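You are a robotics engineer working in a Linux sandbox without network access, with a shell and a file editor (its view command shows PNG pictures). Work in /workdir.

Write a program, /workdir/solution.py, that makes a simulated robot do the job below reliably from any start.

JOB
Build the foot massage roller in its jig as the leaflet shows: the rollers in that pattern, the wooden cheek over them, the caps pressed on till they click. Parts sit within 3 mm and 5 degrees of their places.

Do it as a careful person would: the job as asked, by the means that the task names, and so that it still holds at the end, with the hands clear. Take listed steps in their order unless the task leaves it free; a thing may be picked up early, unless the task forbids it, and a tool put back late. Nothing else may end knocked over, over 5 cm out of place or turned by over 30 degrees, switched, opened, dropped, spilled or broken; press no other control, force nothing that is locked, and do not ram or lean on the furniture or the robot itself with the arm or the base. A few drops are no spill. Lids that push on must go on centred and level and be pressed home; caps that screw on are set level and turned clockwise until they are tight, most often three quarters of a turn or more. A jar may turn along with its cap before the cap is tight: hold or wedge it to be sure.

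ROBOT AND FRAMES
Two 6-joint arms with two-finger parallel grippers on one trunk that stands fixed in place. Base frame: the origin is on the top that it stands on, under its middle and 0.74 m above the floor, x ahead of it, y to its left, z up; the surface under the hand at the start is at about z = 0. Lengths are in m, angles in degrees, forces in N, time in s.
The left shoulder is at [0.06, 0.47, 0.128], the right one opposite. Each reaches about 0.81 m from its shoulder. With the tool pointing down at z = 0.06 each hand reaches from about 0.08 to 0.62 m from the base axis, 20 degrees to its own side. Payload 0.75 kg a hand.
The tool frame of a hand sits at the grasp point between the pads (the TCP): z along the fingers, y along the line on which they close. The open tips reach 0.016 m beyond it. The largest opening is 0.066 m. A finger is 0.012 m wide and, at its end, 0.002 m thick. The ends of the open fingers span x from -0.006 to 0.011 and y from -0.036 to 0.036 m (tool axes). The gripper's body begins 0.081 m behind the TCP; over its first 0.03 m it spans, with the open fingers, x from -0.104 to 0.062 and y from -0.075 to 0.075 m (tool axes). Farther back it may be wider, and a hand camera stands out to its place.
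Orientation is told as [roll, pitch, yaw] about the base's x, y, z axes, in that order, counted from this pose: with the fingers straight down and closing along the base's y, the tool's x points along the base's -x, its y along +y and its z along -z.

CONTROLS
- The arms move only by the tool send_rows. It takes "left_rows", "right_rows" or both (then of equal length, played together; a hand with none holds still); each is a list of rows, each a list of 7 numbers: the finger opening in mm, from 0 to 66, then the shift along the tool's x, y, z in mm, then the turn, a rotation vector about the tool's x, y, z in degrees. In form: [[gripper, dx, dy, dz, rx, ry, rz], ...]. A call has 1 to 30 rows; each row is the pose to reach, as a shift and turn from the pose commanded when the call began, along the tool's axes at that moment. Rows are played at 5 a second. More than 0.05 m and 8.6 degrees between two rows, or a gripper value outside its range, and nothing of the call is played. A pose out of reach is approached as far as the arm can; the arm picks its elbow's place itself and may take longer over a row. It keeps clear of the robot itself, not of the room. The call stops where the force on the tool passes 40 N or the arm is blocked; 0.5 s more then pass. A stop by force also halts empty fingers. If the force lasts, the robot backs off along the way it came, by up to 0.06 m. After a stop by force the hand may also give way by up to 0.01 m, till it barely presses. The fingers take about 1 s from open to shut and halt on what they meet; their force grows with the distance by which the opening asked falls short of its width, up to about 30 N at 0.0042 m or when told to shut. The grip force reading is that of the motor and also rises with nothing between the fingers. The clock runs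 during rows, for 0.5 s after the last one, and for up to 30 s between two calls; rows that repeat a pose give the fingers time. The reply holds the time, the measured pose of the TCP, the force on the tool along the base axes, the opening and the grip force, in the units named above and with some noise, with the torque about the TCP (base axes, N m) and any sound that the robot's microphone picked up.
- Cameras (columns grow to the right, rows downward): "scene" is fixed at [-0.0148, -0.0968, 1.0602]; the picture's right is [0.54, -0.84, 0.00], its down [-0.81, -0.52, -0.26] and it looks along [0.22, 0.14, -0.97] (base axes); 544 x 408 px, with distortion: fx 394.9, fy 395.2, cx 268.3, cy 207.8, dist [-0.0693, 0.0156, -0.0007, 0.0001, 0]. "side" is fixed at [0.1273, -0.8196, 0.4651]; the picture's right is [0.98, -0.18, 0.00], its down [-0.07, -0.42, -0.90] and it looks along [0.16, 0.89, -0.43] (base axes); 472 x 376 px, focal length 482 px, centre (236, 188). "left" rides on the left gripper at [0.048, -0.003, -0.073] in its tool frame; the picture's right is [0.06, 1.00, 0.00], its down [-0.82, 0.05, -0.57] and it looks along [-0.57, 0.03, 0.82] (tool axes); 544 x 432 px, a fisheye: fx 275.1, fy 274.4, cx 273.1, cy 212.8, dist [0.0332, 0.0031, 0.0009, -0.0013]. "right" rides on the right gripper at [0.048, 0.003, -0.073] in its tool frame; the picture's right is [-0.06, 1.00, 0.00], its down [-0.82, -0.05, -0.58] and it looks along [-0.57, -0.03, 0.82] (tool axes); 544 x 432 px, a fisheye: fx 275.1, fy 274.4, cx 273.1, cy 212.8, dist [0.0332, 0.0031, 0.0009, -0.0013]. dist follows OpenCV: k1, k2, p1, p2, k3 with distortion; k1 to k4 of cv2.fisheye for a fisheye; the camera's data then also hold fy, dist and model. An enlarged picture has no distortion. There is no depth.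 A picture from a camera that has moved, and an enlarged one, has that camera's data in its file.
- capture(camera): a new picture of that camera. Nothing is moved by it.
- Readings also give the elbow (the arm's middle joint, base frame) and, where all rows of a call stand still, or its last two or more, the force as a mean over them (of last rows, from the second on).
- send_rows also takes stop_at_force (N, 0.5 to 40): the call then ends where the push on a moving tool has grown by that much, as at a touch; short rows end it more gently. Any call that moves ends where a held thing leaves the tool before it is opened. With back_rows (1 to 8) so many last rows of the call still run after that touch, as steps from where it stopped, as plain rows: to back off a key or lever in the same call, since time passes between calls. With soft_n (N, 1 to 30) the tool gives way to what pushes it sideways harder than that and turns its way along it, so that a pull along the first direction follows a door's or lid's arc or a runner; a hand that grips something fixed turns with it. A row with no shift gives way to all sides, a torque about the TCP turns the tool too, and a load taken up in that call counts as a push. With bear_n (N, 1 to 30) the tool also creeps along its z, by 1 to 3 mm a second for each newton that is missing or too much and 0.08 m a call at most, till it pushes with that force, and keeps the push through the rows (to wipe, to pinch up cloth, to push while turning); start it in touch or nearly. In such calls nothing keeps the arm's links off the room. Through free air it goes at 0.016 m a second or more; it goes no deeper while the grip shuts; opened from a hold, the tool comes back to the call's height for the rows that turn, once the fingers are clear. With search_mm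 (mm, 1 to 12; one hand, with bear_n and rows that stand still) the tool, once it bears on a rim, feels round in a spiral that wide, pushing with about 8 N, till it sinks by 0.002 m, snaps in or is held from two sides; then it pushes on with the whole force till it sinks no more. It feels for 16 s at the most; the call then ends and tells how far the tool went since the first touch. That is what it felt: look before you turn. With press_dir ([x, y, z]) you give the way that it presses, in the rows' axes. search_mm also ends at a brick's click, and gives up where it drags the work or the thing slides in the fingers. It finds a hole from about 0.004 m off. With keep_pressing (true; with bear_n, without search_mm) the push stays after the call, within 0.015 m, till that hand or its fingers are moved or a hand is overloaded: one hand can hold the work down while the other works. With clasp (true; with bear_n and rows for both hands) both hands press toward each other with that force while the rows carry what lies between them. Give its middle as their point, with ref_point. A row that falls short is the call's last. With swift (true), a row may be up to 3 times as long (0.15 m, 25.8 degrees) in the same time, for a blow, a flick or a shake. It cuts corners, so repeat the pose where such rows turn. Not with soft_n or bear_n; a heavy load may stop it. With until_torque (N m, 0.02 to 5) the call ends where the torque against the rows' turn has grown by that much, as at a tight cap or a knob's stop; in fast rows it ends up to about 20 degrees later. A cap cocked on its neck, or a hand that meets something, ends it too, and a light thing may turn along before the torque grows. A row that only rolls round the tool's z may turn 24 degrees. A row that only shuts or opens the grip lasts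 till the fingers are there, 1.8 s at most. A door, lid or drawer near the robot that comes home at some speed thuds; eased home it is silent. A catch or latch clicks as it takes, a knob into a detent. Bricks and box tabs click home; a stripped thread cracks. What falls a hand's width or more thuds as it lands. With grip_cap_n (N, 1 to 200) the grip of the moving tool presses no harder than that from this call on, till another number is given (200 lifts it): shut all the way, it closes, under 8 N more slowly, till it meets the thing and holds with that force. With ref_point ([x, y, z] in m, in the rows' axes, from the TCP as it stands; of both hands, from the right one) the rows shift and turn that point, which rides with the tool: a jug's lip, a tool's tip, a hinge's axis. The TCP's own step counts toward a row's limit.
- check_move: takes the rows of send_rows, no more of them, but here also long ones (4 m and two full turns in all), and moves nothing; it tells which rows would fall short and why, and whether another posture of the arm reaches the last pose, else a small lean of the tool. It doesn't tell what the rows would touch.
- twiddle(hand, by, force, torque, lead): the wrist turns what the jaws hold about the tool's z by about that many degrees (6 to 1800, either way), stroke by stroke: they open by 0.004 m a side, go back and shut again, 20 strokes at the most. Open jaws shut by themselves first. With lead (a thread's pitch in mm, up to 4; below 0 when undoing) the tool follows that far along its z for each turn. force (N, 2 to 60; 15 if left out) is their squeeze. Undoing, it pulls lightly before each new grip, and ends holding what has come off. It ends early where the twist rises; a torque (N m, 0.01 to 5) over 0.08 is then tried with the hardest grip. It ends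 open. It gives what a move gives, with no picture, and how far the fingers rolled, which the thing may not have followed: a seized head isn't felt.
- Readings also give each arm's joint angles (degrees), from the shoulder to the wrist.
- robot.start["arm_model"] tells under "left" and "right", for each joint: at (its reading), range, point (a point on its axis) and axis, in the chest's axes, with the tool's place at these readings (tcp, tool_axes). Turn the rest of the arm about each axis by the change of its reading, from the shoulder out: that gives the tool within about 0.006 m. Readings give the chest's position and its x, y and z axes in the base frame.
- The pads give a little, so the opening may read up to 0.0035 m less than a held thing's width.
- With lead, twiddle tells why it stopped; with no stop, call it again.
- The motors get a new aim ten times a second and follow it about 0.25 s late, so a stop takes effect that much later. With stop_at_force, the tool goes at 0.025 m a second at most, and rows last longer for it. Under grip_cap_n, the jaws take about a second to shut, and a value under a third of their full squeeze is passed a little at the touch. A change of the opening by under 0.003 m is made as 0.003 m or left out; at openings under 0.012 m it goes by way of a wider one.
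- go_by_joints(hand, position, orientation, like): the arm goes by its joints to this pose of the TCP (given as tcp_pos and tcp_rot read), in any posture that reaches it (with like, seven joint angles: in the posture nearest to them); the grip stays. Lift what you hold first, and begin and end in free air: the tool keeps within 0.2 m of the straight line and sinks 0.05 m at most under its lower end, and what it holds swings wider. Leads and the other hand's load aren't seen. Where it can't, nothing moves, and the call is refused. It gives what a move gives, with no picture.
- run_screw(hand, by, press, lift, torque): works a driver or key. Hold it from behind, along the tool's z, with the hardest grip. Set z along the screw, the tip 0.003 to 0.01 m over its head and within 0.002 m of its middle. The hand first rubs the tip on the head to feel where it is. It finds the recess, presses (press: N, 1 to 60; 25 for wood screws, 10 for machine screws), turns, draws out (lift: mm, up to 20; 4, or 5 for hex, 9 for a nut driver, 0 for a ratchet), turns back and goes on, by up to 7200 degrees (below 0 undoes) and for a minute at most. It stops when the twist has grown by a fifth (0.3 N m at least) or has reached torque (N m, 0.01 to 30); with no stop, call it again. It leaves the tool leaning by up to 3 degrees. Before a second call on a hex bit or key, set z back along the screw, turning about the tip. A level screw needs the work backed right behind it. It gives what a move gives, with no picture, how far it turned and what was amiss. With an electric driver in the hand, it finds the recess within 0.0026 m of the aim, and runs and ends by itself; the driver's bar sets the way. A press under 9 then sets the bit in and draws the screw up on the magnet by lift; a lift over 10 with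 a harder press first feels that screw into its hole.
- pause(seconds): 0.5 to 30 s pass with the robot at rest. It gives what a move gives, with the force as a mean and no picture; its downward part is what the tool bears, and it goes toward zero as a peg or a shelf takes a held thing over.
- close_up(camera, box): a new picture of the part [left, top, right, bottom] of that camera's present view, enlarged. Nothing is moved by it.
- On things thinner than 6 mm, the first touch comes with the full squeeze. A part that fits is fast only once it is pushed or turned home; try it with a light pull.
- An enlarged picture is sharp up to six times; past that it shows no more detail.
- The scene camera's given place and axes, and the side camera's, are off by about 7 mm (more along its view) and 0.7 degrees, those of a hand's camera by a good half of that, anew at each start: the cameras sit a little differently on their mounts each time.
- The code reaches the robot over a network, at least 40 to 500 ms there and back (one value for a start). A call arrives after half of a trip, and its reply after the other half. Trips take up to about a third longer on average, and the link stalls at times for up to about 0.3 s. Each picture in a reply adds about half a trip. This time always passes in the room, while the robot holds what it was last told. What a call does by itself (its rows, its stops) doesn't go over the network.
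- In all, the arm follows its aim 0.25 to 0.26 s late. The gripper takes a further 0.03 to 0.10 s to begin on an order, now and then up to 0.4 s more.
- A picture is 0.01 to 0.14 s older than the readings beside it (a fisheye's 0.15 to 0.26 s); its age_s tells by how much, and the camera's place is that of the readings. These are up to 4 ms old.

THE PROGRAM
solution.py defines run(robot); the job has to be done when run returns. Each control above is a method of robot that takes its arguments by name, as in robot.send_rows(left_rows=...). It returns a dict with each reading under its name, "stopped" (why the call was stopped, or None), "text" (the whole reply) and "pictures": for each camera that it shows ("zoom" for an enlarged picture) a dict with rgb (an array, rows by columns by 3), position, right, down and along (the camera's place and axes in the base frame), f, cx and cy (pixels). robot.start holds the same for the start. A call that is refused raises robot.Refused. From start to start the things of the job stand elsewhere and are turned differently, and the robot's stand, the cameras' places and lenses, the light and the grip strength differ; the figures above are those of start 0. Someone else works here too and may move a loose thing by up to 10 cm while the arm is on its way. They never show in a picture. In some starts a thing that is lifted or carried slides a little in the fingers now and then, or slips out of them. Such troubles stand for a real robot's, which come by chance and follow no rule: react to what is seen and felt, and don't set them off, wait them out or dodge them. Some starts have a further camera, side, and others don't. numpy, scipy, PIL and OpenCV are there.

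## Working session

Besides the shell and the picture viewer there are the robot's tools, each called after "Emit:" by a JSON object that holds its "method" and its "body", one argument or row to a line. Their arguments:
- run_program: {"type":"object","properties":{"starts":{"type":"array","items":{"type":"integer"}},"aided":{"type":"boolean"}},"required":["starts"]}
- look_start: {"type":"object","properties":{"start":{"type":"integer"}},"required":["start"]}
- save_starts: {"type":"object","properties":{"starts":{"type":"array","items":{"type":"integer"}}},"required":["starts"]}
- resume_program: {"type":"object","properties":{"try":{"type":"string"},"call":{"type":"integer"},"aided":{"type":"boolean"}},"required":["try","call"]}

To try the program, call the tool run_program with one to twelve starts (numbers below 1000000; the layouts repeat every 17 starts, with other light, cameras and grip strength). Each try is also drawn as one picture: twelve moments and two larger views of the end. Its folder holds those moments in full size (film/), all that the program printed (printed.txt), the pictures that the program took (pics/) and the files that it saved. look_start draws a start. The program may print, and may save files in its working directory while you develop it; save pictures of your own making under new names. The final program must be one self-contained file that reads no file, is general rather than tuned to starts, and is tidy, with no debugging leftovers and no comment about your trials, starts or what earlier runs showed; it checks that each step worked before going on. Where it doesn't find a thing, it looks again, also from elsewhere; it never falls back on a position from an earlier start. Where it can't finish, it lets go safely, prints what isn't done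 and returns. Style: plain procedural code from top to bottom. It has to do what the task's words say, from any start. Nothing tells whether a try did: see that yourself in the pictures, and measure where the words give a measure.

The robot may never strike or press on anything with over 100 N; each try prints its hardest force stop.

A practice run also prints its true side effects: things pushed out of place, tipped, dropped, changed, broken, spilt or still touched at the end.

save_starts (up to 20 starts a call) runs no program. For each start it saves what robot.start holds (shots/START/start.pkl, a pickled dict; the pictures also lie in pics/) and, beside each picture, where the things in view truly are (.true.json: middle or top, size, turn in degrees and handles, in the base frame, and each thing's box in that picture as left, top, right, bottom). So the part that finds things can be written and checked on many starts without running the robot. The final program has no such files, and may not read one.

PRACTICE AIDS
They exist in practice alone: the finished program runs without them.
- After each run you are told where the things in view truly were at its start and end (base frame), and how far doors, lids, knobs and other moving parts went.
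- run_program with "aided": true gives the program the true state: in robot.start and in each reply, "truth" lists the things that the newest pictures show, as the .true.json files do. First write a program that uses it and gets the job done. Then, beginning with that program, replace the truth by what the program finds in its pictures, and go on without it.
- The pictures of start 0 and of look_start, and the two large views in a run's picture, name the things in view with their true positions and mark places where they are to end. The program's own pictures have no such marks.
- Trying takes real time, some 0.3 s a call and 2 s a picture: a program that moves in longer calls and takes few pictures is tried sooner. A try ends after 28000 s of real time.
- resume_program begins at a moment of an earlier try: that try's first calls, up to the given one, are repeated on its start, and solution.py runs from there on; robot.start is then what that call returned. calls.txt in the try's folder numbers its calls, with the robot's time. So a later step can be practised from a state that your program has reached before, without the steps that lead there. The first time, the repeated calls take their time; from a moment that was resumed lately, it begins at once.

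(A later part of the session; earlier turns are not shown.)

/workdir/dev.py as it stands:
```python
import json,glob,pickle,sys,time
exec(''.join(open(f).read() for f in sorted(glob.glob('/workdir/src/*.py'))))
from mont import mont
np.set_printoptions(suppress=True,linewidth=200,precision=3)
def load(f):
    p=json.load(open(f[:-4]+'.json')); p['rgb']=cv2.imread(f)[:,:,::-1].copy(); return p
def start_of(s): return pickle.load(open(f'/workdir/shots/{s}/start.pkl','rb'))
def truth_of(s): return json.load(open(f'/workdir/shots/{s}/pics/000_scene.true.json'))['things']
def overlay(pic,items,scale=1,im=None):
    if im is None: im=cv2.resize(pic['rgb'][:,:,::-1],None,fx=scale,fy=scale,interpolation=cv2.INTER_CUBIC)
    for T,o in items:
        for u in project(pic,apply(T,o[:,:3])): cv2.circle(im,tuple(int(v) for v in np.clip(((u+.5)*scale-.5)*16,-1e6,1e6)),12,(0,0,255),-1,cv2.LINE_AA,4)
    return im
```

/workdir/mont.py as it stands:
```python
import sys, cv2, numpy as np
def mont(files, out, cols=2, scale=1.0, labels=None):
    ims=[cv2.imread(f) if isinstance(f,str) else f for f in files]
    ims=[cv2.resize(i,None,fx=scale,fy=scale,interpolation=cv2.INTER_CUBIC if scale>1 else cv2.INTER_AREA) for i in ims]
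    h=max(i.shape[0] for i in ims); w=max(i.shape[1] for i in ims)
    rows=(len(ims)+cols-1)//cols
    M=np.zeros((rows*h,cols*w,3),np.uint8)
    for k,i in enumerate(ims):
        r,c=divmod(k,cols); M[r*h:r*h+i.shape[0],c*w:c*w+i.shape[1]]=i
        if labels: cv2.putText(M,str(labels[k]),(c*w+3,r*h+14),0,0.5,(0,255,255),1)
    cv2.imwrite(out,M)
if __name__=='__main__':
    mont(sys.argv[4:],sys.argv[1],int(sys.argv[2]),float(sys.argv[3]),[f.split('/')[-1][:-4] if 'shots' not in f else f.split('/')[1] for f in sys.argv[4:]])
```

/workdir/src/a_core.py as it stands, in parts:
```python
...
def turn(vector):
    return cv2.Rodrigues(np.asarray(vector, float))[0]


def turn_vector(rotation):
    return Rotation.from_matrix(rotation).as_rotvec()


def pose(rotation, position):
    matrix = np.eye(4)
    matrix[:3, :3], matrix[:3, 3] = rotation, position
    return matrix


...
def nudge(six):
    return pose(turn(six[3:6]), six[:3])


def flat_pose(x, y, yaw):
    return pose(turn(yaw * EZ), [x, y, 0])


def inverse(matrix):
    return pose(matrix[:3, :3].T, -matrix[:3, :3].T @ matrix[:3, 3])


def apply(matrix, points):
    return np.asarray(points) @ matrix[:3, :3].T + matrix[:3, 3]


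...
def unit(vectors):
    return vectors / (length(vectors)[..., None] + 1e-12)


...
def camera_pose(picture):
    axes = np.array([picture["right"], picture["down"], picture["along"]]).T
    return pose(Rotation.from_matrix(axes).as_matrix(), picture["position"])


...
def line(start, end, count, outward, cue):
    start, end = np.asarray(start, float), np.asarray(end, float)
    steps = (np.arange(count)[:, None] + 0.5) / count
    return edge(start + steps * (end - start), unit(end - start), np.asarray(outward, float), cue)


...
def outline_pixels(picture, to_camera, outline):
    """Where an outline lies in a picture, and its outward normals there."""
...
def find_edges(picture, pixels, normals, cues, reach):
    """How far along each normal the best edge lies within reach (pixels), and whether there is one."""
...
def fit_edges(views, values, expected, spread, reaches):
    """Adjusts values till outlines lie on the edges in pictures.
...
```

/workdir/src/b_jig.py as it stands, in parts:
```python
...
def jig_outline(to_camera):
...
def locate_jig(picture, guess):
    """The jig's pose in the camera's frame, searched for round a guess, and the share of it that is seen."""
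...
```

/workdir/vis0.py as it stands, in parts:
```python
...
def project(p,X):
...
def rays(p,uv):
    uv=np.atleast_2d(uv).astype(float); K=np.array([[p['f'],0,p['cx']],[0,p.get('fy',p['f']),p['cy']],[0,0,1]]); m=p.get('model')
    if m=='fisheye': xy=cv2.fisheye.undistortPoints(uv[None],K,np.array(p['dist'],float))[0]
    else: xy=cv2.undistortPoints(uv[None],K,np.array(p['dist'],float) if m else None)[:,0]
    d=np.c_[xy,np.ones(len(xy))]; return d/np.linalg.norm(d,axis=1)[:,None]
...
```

View /workdir/v/a.png

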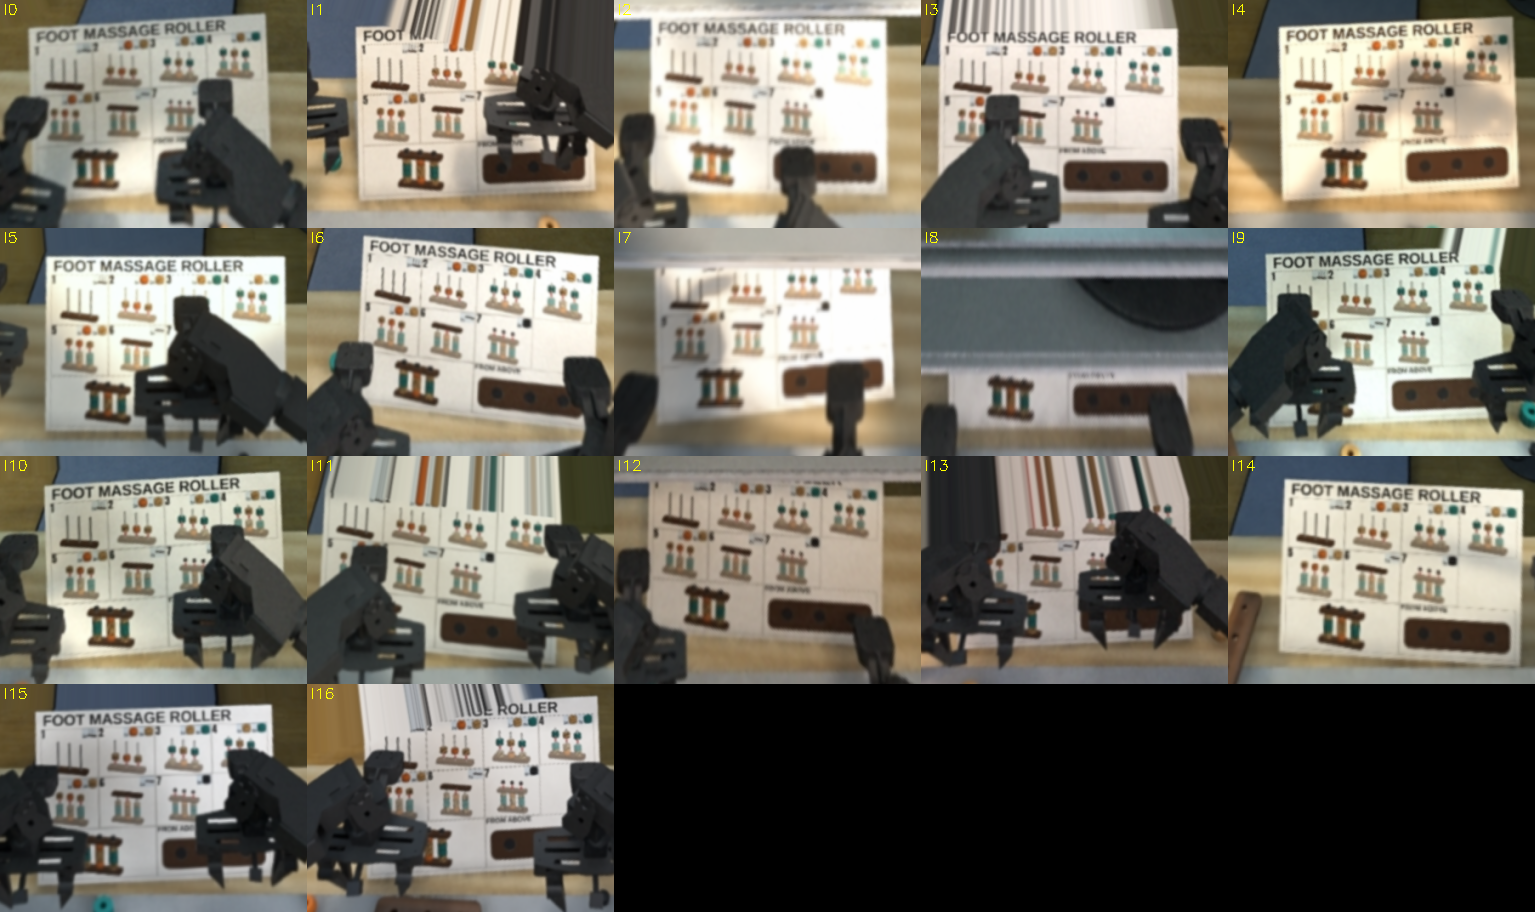

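```bash
cd /workdir
cat > src/c_arm.py <<'EOF'

# ---------------------------------------------------------------- the arms

JOINTS = [0, 1, 3, 4, 5, 6]
LINK_MASSES = np.array([0.8, 0.32, 0.41, 0.12, 0.75])


def make_arm(robot, side):
    start, model = robot.start, robot.start["arm_model"][side]
    chest = pose(np.array(start["chest axes"]).T, start["chest position"])
    arm = SimpleNamespace(robot=robot, side=side, sign=1 if side == "left" else -1, gap=66 * MM, holds=None)
    arm.zero, arm.limits = np.radians(model["at"])[JOINTS], np.radians(model["range"])[JOINTS]
    arm.axes = unit(np.array(model["axis"])[JOINTS] @ chest[:3, :3].T)
    arm.points = apply(chest, np.array(model["point"])[JOINTS])
    arm.home = chest @ pose(turn(turn_vector(np.array(model["tool_axes"]).T)), model["tcp"])
    arm.mount = inverse(arm.home) @ camera_pose(start["pictures"][side])
    arm.errors = np.zeros(18)
    arm.joints = arm.aim = arm.zero
    return arm


def chain(arm, joints):
    """The tool's pose, its Jacobian and the places of the joints."""
    frame, axes, points = np.eye(4), [], []
    for axis, point, angle in zip(arm.axes, arm.points, joints - arm.zero):
        axes.append(frame[:3, :3] @ axis)
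        points.append(apply(frame, point))
        rotation = turn(axis * angle)
        frame = frame @ pose(rotation, point - rotation @ point)
    tool, axes, points = frame @ arm.home, np.array(axes), np.array(points)
    return tool, np.hstack([np.cross(axes, tool[:3, 3] - points), axes]).T, points


def gravity_load(arm, joints):
    """The torque of the arm's own weight about each joint, in N m."""
    tool, jacobian, points = chain(arm, joints)
    centres = np.vstack([(points[1:-1] + points[2:]) / 2, points[-1] + 20 * MM * tool[:3, 2]])
    torques = np.einsum("jlc,cj->jl", np.cross(centres - points[:, None], -9.81 * EZ), jacobian[3:])
    return np.triu(torques, -1) @ LINK_MASSES


def pose_error(wanted, actual):
    return np.r_[wanted[:3, 3] - actual[:3, 3], turn_vector(wanted[:3, :3] @ actual[:3, :3].T)]


def read_joints(arm, reply):
    """The joint readings, refined by the finer reading of the tool's pose."""
    joints = np.radians(reply[arm.side + "_joint angles"])[JOINTS]
    rotation = Rotation.from_euler("xyz", reply[arm.side + "_tcp_rot"], degrees=True).as_matrix() @ TOOL_DOWN
    tool, jacobian, _ = chain(arm, joints)
    weighted = jacobian.T * [36, 36, 36, 1, 1, 1]
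    error = pose_error(pose(rotation, reply[arm.side + "_tcp_pos"]), tool)
    return joints + np.linalg.solve(weighted @ jacobian + np.eye(6), weighted @ error)
EOF
cat > t10.py <<'EOF'
from dev import *
from scipy.optimize import least_squares
class R: pass
V=[]
for s in range(17):
    R.start=start_of(s)
    for h in('left','right'):
        a=make_arm(R,h); V.append((load(f'shots/{s}/pics/000_{h}.png'),a.mount,.066,len(V)))
print(V[0][1],V[1][1],np.std([v[1] for v in V[::2]],0))
for f,g in zip(sorted(glob.glob('runs/005_start0/pics/0[56]*_right.png')),(.066,.0501,.0339,.0201)): V.append((load(f),V[1][1],g,1))
ims=[]
for i in (0,1,6,7,34,36):
    ims.append(f'v/f{i}.png'); cv2.imwrite(ims[-1],cv2.resize((255*(V[i][0]['rgb'][110:330,60:480,::-1]/255.)**.6).astype(np.uint8),None,fx=1.7,fy=1.7,interpolation=cv2.INTER_CUBIC))
mont(ims,'v/a.png',2,1)
pickle.dump(V,open('fing.pkl','wb'))
EOF
python3 t10.py
```

```text
[[ 0.061 -0.817 -0.574  0.047]
 [ 0.998  0.05   0.036 -0.003]
 [-0.001 -0.575  0.818 -0.073]
 [ 0.     0.     0.     1.   ]] [[-0.059 -0.817 -0.574  0.048]
 [ 0.998 -0.048 -0.033  0.003]
 [-0.    -0.575  0.818 -0.073]
 [ 0.     0.     0.     1.   ]] [[0.001 0.    0.001 0.001]
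 [0.    0.001 0.001 0.   ]
 [0.001 0.001 0.    0.   ]
 [0.    0.    0.    0.   ]]
```

View /workdir/v/a.png

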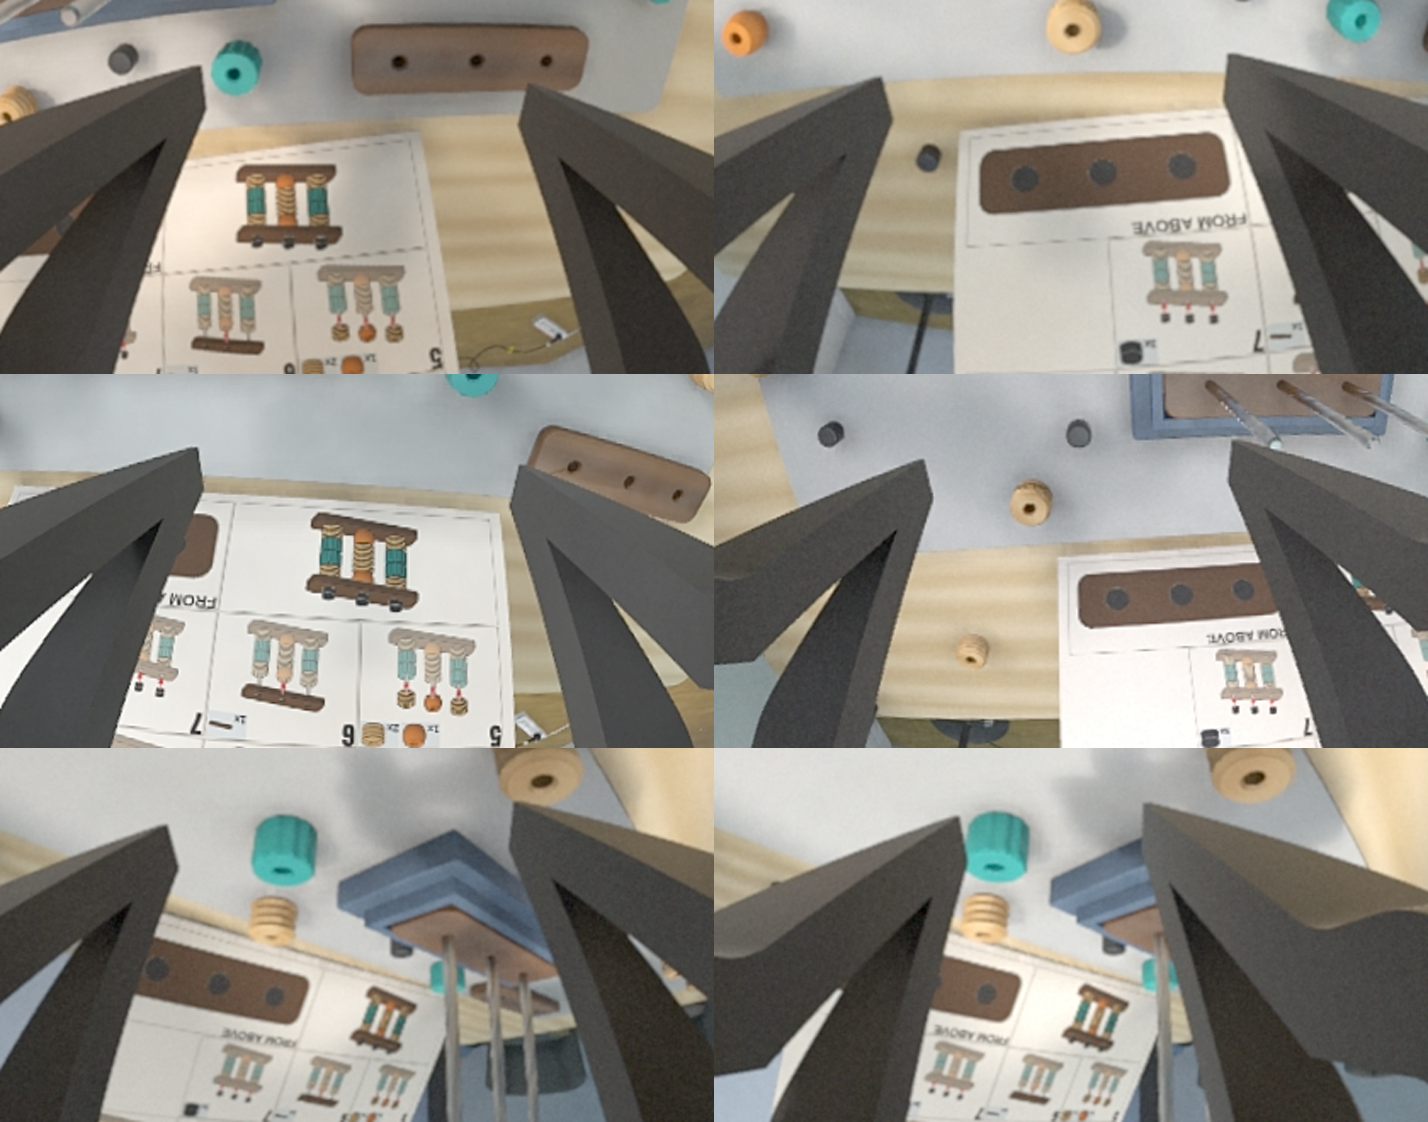

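```bash
cd /workdir; cat > t11.py <<'EOF'
from dev import *
from scipy.optimize import least_squares
import vis0
V=pickle.load(open('fing.pkl','rb'))
def outl(G,g):
    A,B,C,D=G.reshape(4,3)*MM; rows=[]
    for s in(1,-1):
        a,b,c,d=[(P+g/2*EY)*[1,s,1] for P in(A,B,C,D)]
        rows+=[line(a,b,14,EX,DARK),line(b,c,8,EZ,DARK),line(c,d,14,-EX,DARK)]
    return np.vstack(rows)
p,M,g,_=V[34]
for uv,y in(((158,155),-.033),((165,180),-.033),((362,142),.033),((360,168),.033),((126,270),-.035),((403,270),.035)):
    d=M[:3,:3]@vis0.rays(p,uv)[0]; print((M[:3,3]+d*(y-M[1,3])/d[1])*1000)
G=np.array([17,12,-15, 6,1,16, -6,0,16, -19,2,-20.])
X=np.zeros((34,6)); sp=np.repeat([3*MM,.4*DEG],3)
for it,reaches in enumerate(([24,16,10],[12,8,5],[6,4,3],[3,2],[2,1.5])):
    obs=[]
    for i in range(34):
        vs=[(p,lambda x,M=M:inverse(M@nudge(x)),lambda T,g=g:outl(G,g)) for p,M,g,k in V if k==i]
        X[i],sh=fit_edges(vs,X[i],np.zeros(6),sp,reaches)
    for p,M,g,k in V:
        o=outl(G,g); px,n=outline_pixels(p,inverse(M@nudge(X[k])),o); off,ok=find_edges(p,px,n,o[:,9:],reaches[-1]); obs.append((px+off[:,None]*n,n,ok))
    G0=G.copy()
    def res(x,split=False):
        G=x[:12]; X=x[12:].reshape(34,6)*sp; O={g:outl(G,g)[:,:3] for g in(.066,.0501,.0339,.0201)}
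        r=[(((project(p,apply(inverse(M@nudge(X[k])),O[g]))-t)*n).sum(1))[ok]/.5 for (p,M,g,k),(t,n,ok) in zip(V,obs)]
        if split: return r
        return np.r_[np.concatenate(r),x[12:],(G[[2,5,8,11]]-[-15,16,16,-20])*10,(G-G0)/5]
    s=least_squares(res,np.r_[G,(X/sp).ravel()],loss='soft_l1',max_nfev=8); G=s.x[:12]; X=s.x[12:].reshape(34,6)*sp
    print(G.round(2),np.median(abs(np.concatenate(res(s.x,True))))*.5)
print('mean',X.mean(0)/np.repeat([MM,DEG],3),'std',X.std(0)/np.repeat([MM,DEG],3))
for k in(0,1,6,7): print(k,X[k]/np.repeat([MM,DEG],3))
print([round(np.sqrt(np.mean(r**2))*.5,2) for r in res(s.x,True)])
ims=[]
for i in (0,7,34,37):
    p,M,g,k=V[i]; ims.append(f'v/f{i}.png'); cv2.imwrite(ims[-1],overlay(p,[(inverse(M@nudge(X[k])),outl(G,g))],2)[240:600,140:900])
mont(ims,'v/a.png',2,1)
EOF
python3 t11.py; python3 t4.py | grep jig
```

```text
[ 20.25  -33.     -0.973]
[ 11.664 -33.     -0.837]
[12.626 33.    19.369]
[ 2.318 33.    18.74 ]
[  4.807 -35.    -32.477]
[ -6.592  35.    -25.546]
[ 14.57  11.29 -15.8    6.85  -0.94  17.1   -4.39  -0.21  15.92 -16.8    2.96 -20.2 ] 0.3840079269492865
[ 13.7   11.55 -14.97   7.2   -1.05  15.99  -2.95  -0.94  15.96 -15.8    2.58 -20.02] 0.13918898799605425
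[ 13.86  11.71 -14.99   7.61  -1.57  15.94  -2.12  -1.72  15.58 -14.19   1.43 -19.99] 0.09348416323496524
[ 15.18  13.13 -15.     9.38  -1.72  16.05  -0.13  -1.98  15.45 -13.55   1.84 -20.  ] 0.0763705861351697
[ 16.08  13.08 -15.    10.29  -1.71  16.05   0.73  -1.94  15.53 -12.6    1.82 -20.  ] 0.07274399541781992
mean [ 0.33  -1.435  2.976  0.021  0.071  0.067] std [2.381 2.378 3.994 0.206 0.35  0.273]
0 [-0.301 -1.05   9.57   0.172  0.185  0.245]
1 [ 2.772  2.066 10.589  0.353  0.009 -0.369]
6 [ 1.847 -2.36   7.211  0.048 -0.325 -0.122]
7 [ 0.742  0.468  3.9   -0.026 -0.445  0.274]
[np.float64(0.15), np.float64(0.29), np.float64(0.2), np.float64(0.23), np.float64(0.16), np.float64(0.11), np.float64(0.18), np.float64(0.14), np.float64(0.13), np.float64(0.1), np.float64(0.17), np.float64(0.26), np.float64(0.14), np.float64(0.16), np.float64(0.2), np.float64(0.28), np.float64(0.24), np.float64(0.14), np.float64(0.18), np.float64(0.17), np.float64(0.11), np.float64(0.1), np.float64(0.13), np.float64(0.22), np.float64(0.56), np.float64(0.11), np.float64(0.13), np.float64(0.15), np.float64(0.12), np.float64(0.22), np.float64(0.1), np.float64(0.13), np.float64(0.17), np.float64(0.14), np.float64(0.34), np.float64(0.41), np.float64(0.63), np.float64(0.78)]
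  jig [2.721 1.317] 0.2933337164169651 offs [ 0.6  0.6 -0.1 -3.6  0.8 -3.5] cam [-0.4  3.   3.6] [-0.03 -0.01  0.05] sag [ 0.   -0.01 -0.11  0.52 -0.22 -0.  ] back [-0.01 -0.03  0.01  0.01  0.01  0.02]
  jig [ 5.004 -2.509] 0.3664086340197675 offs [ 1.1  0.1  0.4 -3.1 -2.8 -1.5] cam [4.9 3.3 9.2] [-0.13  0.14  0.03] sag [-0.    0.04 -0.05  0.29 -0.41 -0.  ] back [ 0.01 -0.    0.03 -0.02  0.01  0.08]
  jig [12.247 -3.778] -0.9047677202425087 offs [ 1.2  0.7  0.  -1.6 -0.2  2.3] cam [1.9 1.1 2.3] [-0.12 -0.44 -0.35] sag [ 0.   -0.02 -0.14  0.32 -0.16  0.  ] back [-0.   -0.02  0.03 -0.    0.02  0.02]
  jig [4.21  7.002] 0.9542142415527167 offs [-0.   0.5 -0.3  2.6  1.7  1.4] cam [ 0.1  3.3 -2.1] [-0.27 -0.    0.03] sag [-0.   -0.01 -0.12  0.49 -0.33 -0.  ] back [ 0.01 -0.02  0.    0.   -0.02  0.04]
```

View /workdir/v/a.png

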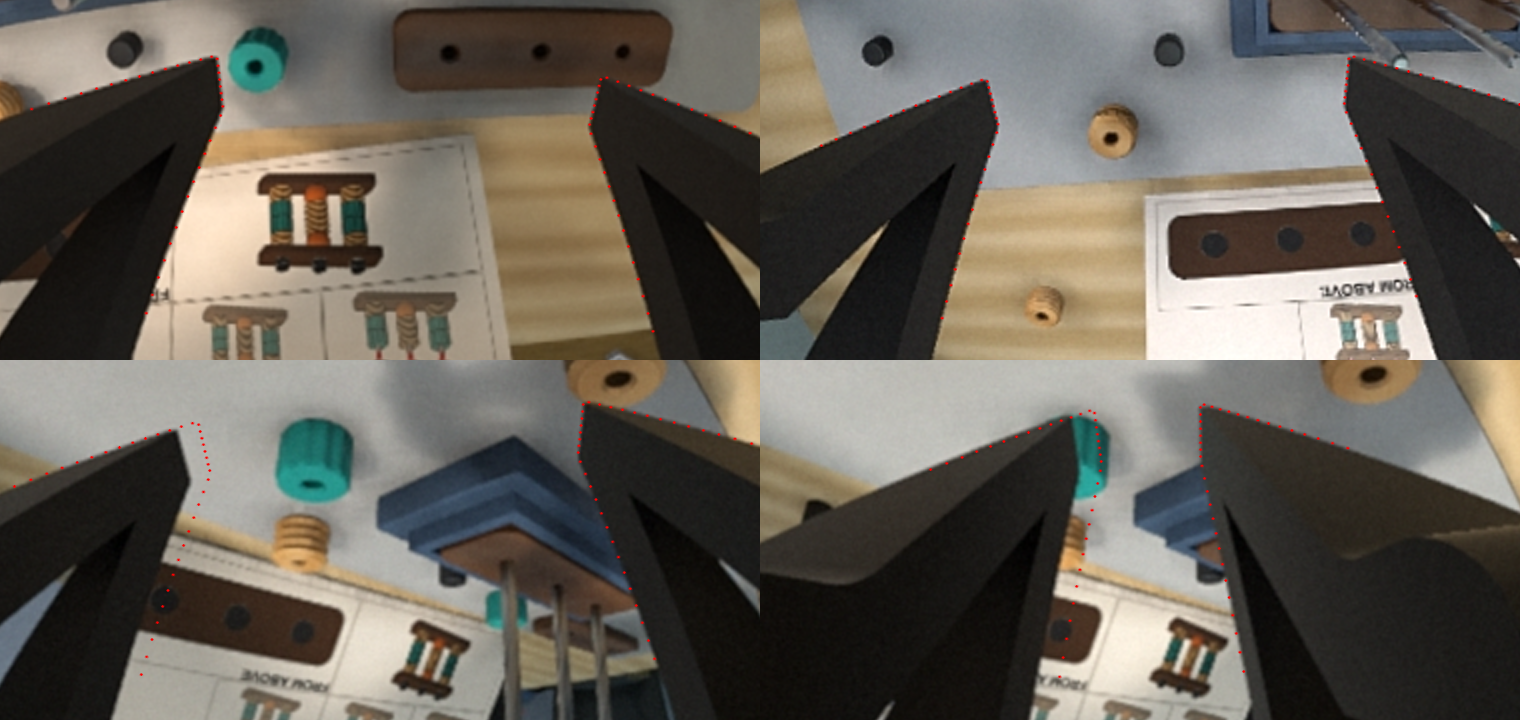

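```bash
cd /workdir; sed -i 's/for it,reaches in enumerate(.*/for it,reaches in enumerate([[45,40,30,24,16,10,6,4,3]]*4):/; s/X\[i\],sh=fit_edges(vs,X\[i\],np.zeros(6),sp,reaches)/X[i],sh=fit_edges(vs,X[i]*0,np.zeros(6),sp,reaches)/; s/^G=np.array.*/G=np.array([15,13,-15, 8,-1,16, -2,-1,16, -14,2,-20.])/; s/print(\[round(np.sqrt.*/print(np.array([np.sqrt(np.mean(r**2))*.5 for r in res(s.x,True)]).round(2),[ok.mean().round(2).item() for _,_,ok in obs])/' t11.py; python3 t11.py | tail -n +7
```

```text
[ 14.24  14.4  -14.97   7.51   0.32  17.93  -2.46  -0.04  16.95 -14.92   3.19 -19.98] 0.09827393876447993
[ 14.    15.64 -15.     8.3    0.09  16.27  -1.85  -0.11  15.83 -14.93   3.5  -20.01] 0.08245005284756834
[ 14.71  15.52 -15.     8.97   0.09  16.36  -1.14  -0.13  15.87 -14.33   3.53 -20.01] 0.08066321167102694
[ 14.78  15.37 -15.     9.01   0.1   16.3   -1.1   -0.12  15.83 -14.25   3.53 -20.  ] 0.08136435685616594
mean [ 0.405  0.31  -0.552 -0.004  0.113  0.096] std [2.434 2.598 4.64  0.226 0.442 0.327]
0 [-0.408  0.912  5.574  0.112  0.168  0.233]
1 [ 4.379  2.101 11.792  0.085  0.095  0.249]
6 [ 1.839 -0.472  3.103 -0.01  -0.329 -0.126]
7 [ 0.889  2.471 -0.416 -0.082 -0.454  0.282]
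[0.14 0.19 0.48 0.33 0.24 0.15 0.4  0.12 0.25 0.36 0.38 0.46 0.4  0.21 0.41 0.27 0.19 0.14 0.62 0.18 0.11 0.09 0.12 0.24 0.58 0.12 0.44 0.15 0.1  0.63 0.1  0.14 0.24 0.12 0.2  0.44 0.53 0.27] [1.0, 1.0, 1.0, 0.97, 0.99, 1.0, 1.0, 1.0, 1.0, 0.99, 0.92, 0.99, 1.0, 0.97, 0.69, 0.99, 1.0, 1.0, 0.82, 0.99, 1.0, 1.0, 1.0, 0.99, 0.74, 1.0, 1.0, 1.0, 1.0, 1.0, 1.0, 1.0, 1.0, 1.0, 1.0, 0.97, 0.97, 1.0]
```

```bash
cd /workdir; python3 -c "
import pickle
L=pickle.load(open('runs/004_start0/log.pkl','rb'))
seen=set()
for n,k,r in L[1:]:
    if n not in seen:
        seen.add(n); print(n,str(k)[:150],list(r.keys()),r['text'][:300].replace('\n',' | '))
print([ (n,r.get('t')) for n,k,r in L[:24]])
"; sed -n 1,200p runs/004_start0/calls.txt | head -12 | cut -c1-200; ls runs/004_start0
```

```text
go_by_joints {'hand': 'left', 'position': [0.25, 0.45, 0.25], 'orientation': [0, 0, 0]} ['stopped', 'text', 't', 'left_tcp_pos', 'left_tcp_rot', 'left_wrist_force', 'left_ft_torque', 'left_finger_gap', 'left_gripper_force', 'left_joint angles', 'left_elbow', 'right_tcp_pos', 'right_tcp_rot', 'right_wrist_force', 'right_ft_torque', 'right_finger_gap', 'right_gripper_force', 'right_joint angles', 'right_elbow', 'chest position', 'chest axes', 'pictures'] t: 1.6 | left_tcp_pos: [0.2517, 0.4492, 0.2478] | left_tcp_rot: [0.0, 0.5, -0.1] | left_wrist_force: [5.4, -1.0, 4.6] | left_ft_torque: [-0.09, -0.12, 0.02] | left_finger_gap: 0.066 | left_gripper_force: 0.1 | left_joint angles: [6.1, -31.0, 0.0, 115.0, 0.1, 96.6, 6.0] | left_elbow: [-0.0429, 0.481, 0.4159] | right_t
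capture {'camera': 'scene'} ['stopped', 'text', 'taken', 'pictures'] taken
send_rows {'left_rows': [[66.0, -3.0000000000000027, -35.99999999999998, 3.0000000000000027, 0.5235481653864181, -0.9068120226587496, 5.984182913381505], [66.0, ['stopped', 'text', 't', 'left_tcp_pos', 'left_tcp_rot', 'left_wrist_force', 'left_ft_torque', 'left_finger_gap', 'left_gripper_force', 'left_joint angles', 'left_elbow', 'right_tcp_pos', 'right_tcp_rot', 'right_wrist_force', 'right_ft_torque', 'right_finger_gap', 'right_gripper_force', 'right_joint angles', 'right_elbow', "left joints allow a turn about the tool's z of", 'chest position', 'chest axes', 'pictures', 'cmd'] t: 6.3 | left_tcp_pos: [0.2802, 0.0894, 0.2153] | left_tcp_rot: [0.0, -8.9, -59.5] | left_wrist_force: [-3.6, 7.4, -3.0] | left_ft_torque: [-0.16, -0.05, 0.01] | left_finger_gap: 0.066 | left_gripper_force: 0.1 | left_joint angles: [60.0, 9.6, 0.0, 80.6, -0.1, 80.9, 0.5] | left_elbow: [0.1151, 0.3759, 0.4139] | right
pause {'seconds': 0.5} ['stopped', 'text', 't', 'left_tcp_pos', 'left_tcp_rot', 'left_wrist_force', 'left_mean force', 'left_ft_torque', 'left_finger_gap', 'left_gripper_force', 'left_joint angles', 'left_elbow', 'right_tcp_pos', 'right_tcp_rot', 'right_wrist_force', 'right_mean force', 'right_ft_torque', 'right_finger_gap', 'right_gripper_force', 'right_joint angles', 'right_elbow', 'chest position', 'chest axes', 'pictures'] t: 7.3 | left_tcp_pos: [0.2807, 0.0886, 0.2152] | left_tcp_rot: [0.0, -8.9, -59.8] | left_wrist_force: [-4.0, 5.7, -3.2] | left_mean force: [-3.5, 6.23, -3.37] | left_ft_torque: [-0.18, -0.12, 0.03] | left_finger_gap: 0.066 | left_gripper_force: 0.2 | left_joint angles: [60.0, 9.8, 0.0, 80.4, -0.1, 81.0, 0.1] | left_
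close_up {'camera': 'left', 'box': [123, 0, 423, 260]} ['stopped', 'text', '1.31 times; it has an f, cx and cy of its own', 'pictures'] 1.31 times; it has an f, cx and cy of its own
[('start', 0.0), ('go_by_joints', 1.6), ('go_by_joints', 3.6), ('capture', None), ('send_rows', 6.3), ('pause', 7.3), ('capture', None), ('close_up', None), ('send_rows', 8.5), ('pause', 9.6), ('capture', None), ('send_rows', 11.0), ('pause', 12.1), ('capture', None), ('close_up', None), ('send_rows', 13.6), ('pause', 14.7), ('capture', None), ('send_rows', 15.9), ('pause', 16.9), ('capture', None), ('close_up', None), ('send_rows', 18.1), ('pause', 19.1)]
1 1.6 s go_by_joints
2 3.6 s go_by_joints
3 3.7 s capture
4 6.3 s send_rows
5 7.3 s pause
6 7.4 s capture
7 7.5 s close_up
8 8.5 s send_rows
9 9.6 s pause
10 9.6 s capture
11 11.0 s send_rows
12 12.1 s pause
calls.txt
film
film.png
log.pkl
pics
printed.txt
solution.py
```

```bash
cd /workdir; cat > src/d_calib.py <<'EOF'

# ---------------------------------------------------------------- calibration

# An arm's errors: the offsets of its joints, their sag for each N m, and the seat of its camera.
USUAL_ERRORS = np.r_[np.zeros(6), np.array([0, 0, -0.12, 0.4, -0.25, 0]) * DEG, np.zeros(6)]
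ERROR_SPREAD = np.r_[np.array([1, 1, 1, 3, 3, 3]) * DEG, np.array([0.001, 0.03, 0.05, 0.15, 0.15, 0.001]) * DEG,
                     np.repeat([4 * MM, 0.4 * DEG], 3)]
FINGER_CORNERS = np.array([[14.8, 15.4, -15], [9, 0.1, 16.3], [-1.1, -0.1, 15.8], [-14.25, 3.5, -20]]) * MM


def joint_errors(arm, joints, errors):
    return errors[:6] + errors[6:12] * gravity_load(arm, joints)


def true_tool(arm, joints):
    return chain(arm, joints + joint_errors(arm, joints, arm.errors))[0]


def true_eye(picture, errors):
    """Where the camera that took a picture really stood."""
    eye = picture["told"] @ nudge(errors[-6:])
    if picture["arm"] is None:
        return eye
    arm, joints = picture["arm"], picture["joints"]
    return chain(arm, joints + joint_errors(arm, joints, errors))[0] @ inverse(chain(arm, joints)[0]) @ eye


def finger_outline(gap):
    rows = []
    for sign in (1, -1):
        near, near_tip, far_tip, far = (FINGER_CORNERS + gap / 2 * EY) * [1, sign, 1]
        rows += [line(near, near_tip, 14, EX, DARK), line(near_tip, far_tip, 8, EZ, DARK),
                 line(far_tip, far, 14, -EX, DARK)]
    return np.vstack(rows)
EOF
cat > t12.py <<'EOF'
from dev import *
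from scipy.optimize import least_squares
class R: pass
def getviews(run):
    L=pickle.load(open(f'runs/{run}/log.pkl','rb')); R.start=L[0][2]; arms={}; V={}
    for h in('left','right'):
        arm=arms[h]=make_arm(R,h); V[h]=[]; FS=[f for f in sorted(glob.glob(f'runs/{run}/pics/*_{h}.png')) if '/000_' not in f]
        for n,k,r in L:
            if n=='pause': rd=r
            if n=='capture' and k['camera']==h:
                p=load(FS[len(V[h])]); p.update(arm=arm,joints=read_joints(arm,rd),told=camera_pose(p),rd=(rd[h+'_tcp_pos'],rd[h+'_tcp_rot'])); V[h].append(p)
    return arms,V
if __name__=='__main__':
  for run in('004_start0','004_start3'):
    arms,V=getviews(run)
    for h in V:
        for i,p in enumerate(V[h]):
            p['jig'],sh=locate_jig(p,inverse(true_eye(p,USUAL_ERRORS))@flat_pose(.303,.03,0))
            if run=='004_start0' and h=='right': print(i,p['rd'],round(sh,2),(true_eye(p,USUAL_ERRORS)@p['jig'])[:3,3]*1000)
        if run=='004_start0' and h=='right':
            for i,p in enumerate(V[h]): cv2.imwrite(f'v/c{i}.png',overlay(p,[(p['jig'],jig_outline(p['jig']))]))
            mont([f'v/c{i}.png' for i in range(20)],'v/a.png',5,.55)
EOF
python3 t12.py
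```

```text
0 ([0.2787, -0.0922, 0.212], [0.0, -9.0, 59.7]) 0.8 [290.781  12.285   7.441]
1 ([0.2693, -0.0601, 0.2023], [-0.2, 0.9, 60.0]) 0.84 [291.101  10.733   9.525]
2 ([0.2592, -0.0877, 0.1964], [-0.9, 1.4, 30.3]) 0.5 [291.365  11.44    0.044]
3 ([0.2709, -0.059, 0.202], [-0.1, 0.9, 59.8]) 0.85 [290.994  10.67    9.591]
4 ([0.2906, -0.0275, 0.1977], [-0.1, -12.8, 60.0]) 0.79 [289.27   10.9     7.533]
5 ([0.2697, -0.0605, 0.2035], [0.1, 0.9, 59.8]) 0.83 [290.894  10.632   9.421]
6 ([0.2687, -0.0794, 0.2453], [0.1, 2.2, 59.8]) 0.74 [288.709  10.694   8.905]
7 ([0.2707, -0.0616, 0.2073], [0.0, 0.6, 59.8]) 0.83 [290.683  10.508   9.521]
8 ([0.2876, -0.0611, 0.2027], [0.5, 0.7, 89.8]) 0.83 [295.912  13.356  10.786]
9 ([0.2889, -0.0607, 0.2029], [-0.9, 0.5, 0.3]) 0.82 [281.713  17.193  10.61 ]
10 ([0.2892, -0.0605, 0.2027], [1.0, 0.3, 134.7]) 0.73 [300.919  19.358   8.627]
11 ([0.2896, -0.0607, 0.2022], [-1.1, -0.1, -29.7]) 0.82 [280.148  22.341  10.992]
12 ([0.2998, -0.0489, 0.2252], [-0.2, -28.1, 60.1]) 0.78 [289.049  13.953   1.815]
13 ([0.2009, -0.1219, 0.2146], [-0.3, 15.9, 59.7]) 0.77 [294.481   8.753   7.835]
14 ([0.1701, -0.1009, 0.1474], [-0.3, 0.6, 40.1]) 0.8 [296.953   5.521   1.021]
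15 ([0.278, -0.201, 0.1304], [0.0, 0.4, 79.9]) 0.81 [308.174  18.477  10.189]
16 ([0.2804, -0.2995, 0.1251], [0.0, -14.7, 89.6]) 0.75 [315.529  29.488  16.993]
17 ([0.2779, -0.3023, 0.1946], [0.5, 0.5, 89.9]) 0.76 [308.29   28.887  14.936]
18 ([0.3946, -0.2002, 0.2109], [0.7, -9.5, 109.8]) 0.68 [301.774  31.002  19.874]
19 ([0.1216, -0.1016, 0.1923], [-0.7, -14.2, 30.1]) 0.76 [294.751  -2.476  -8.79 ]
```

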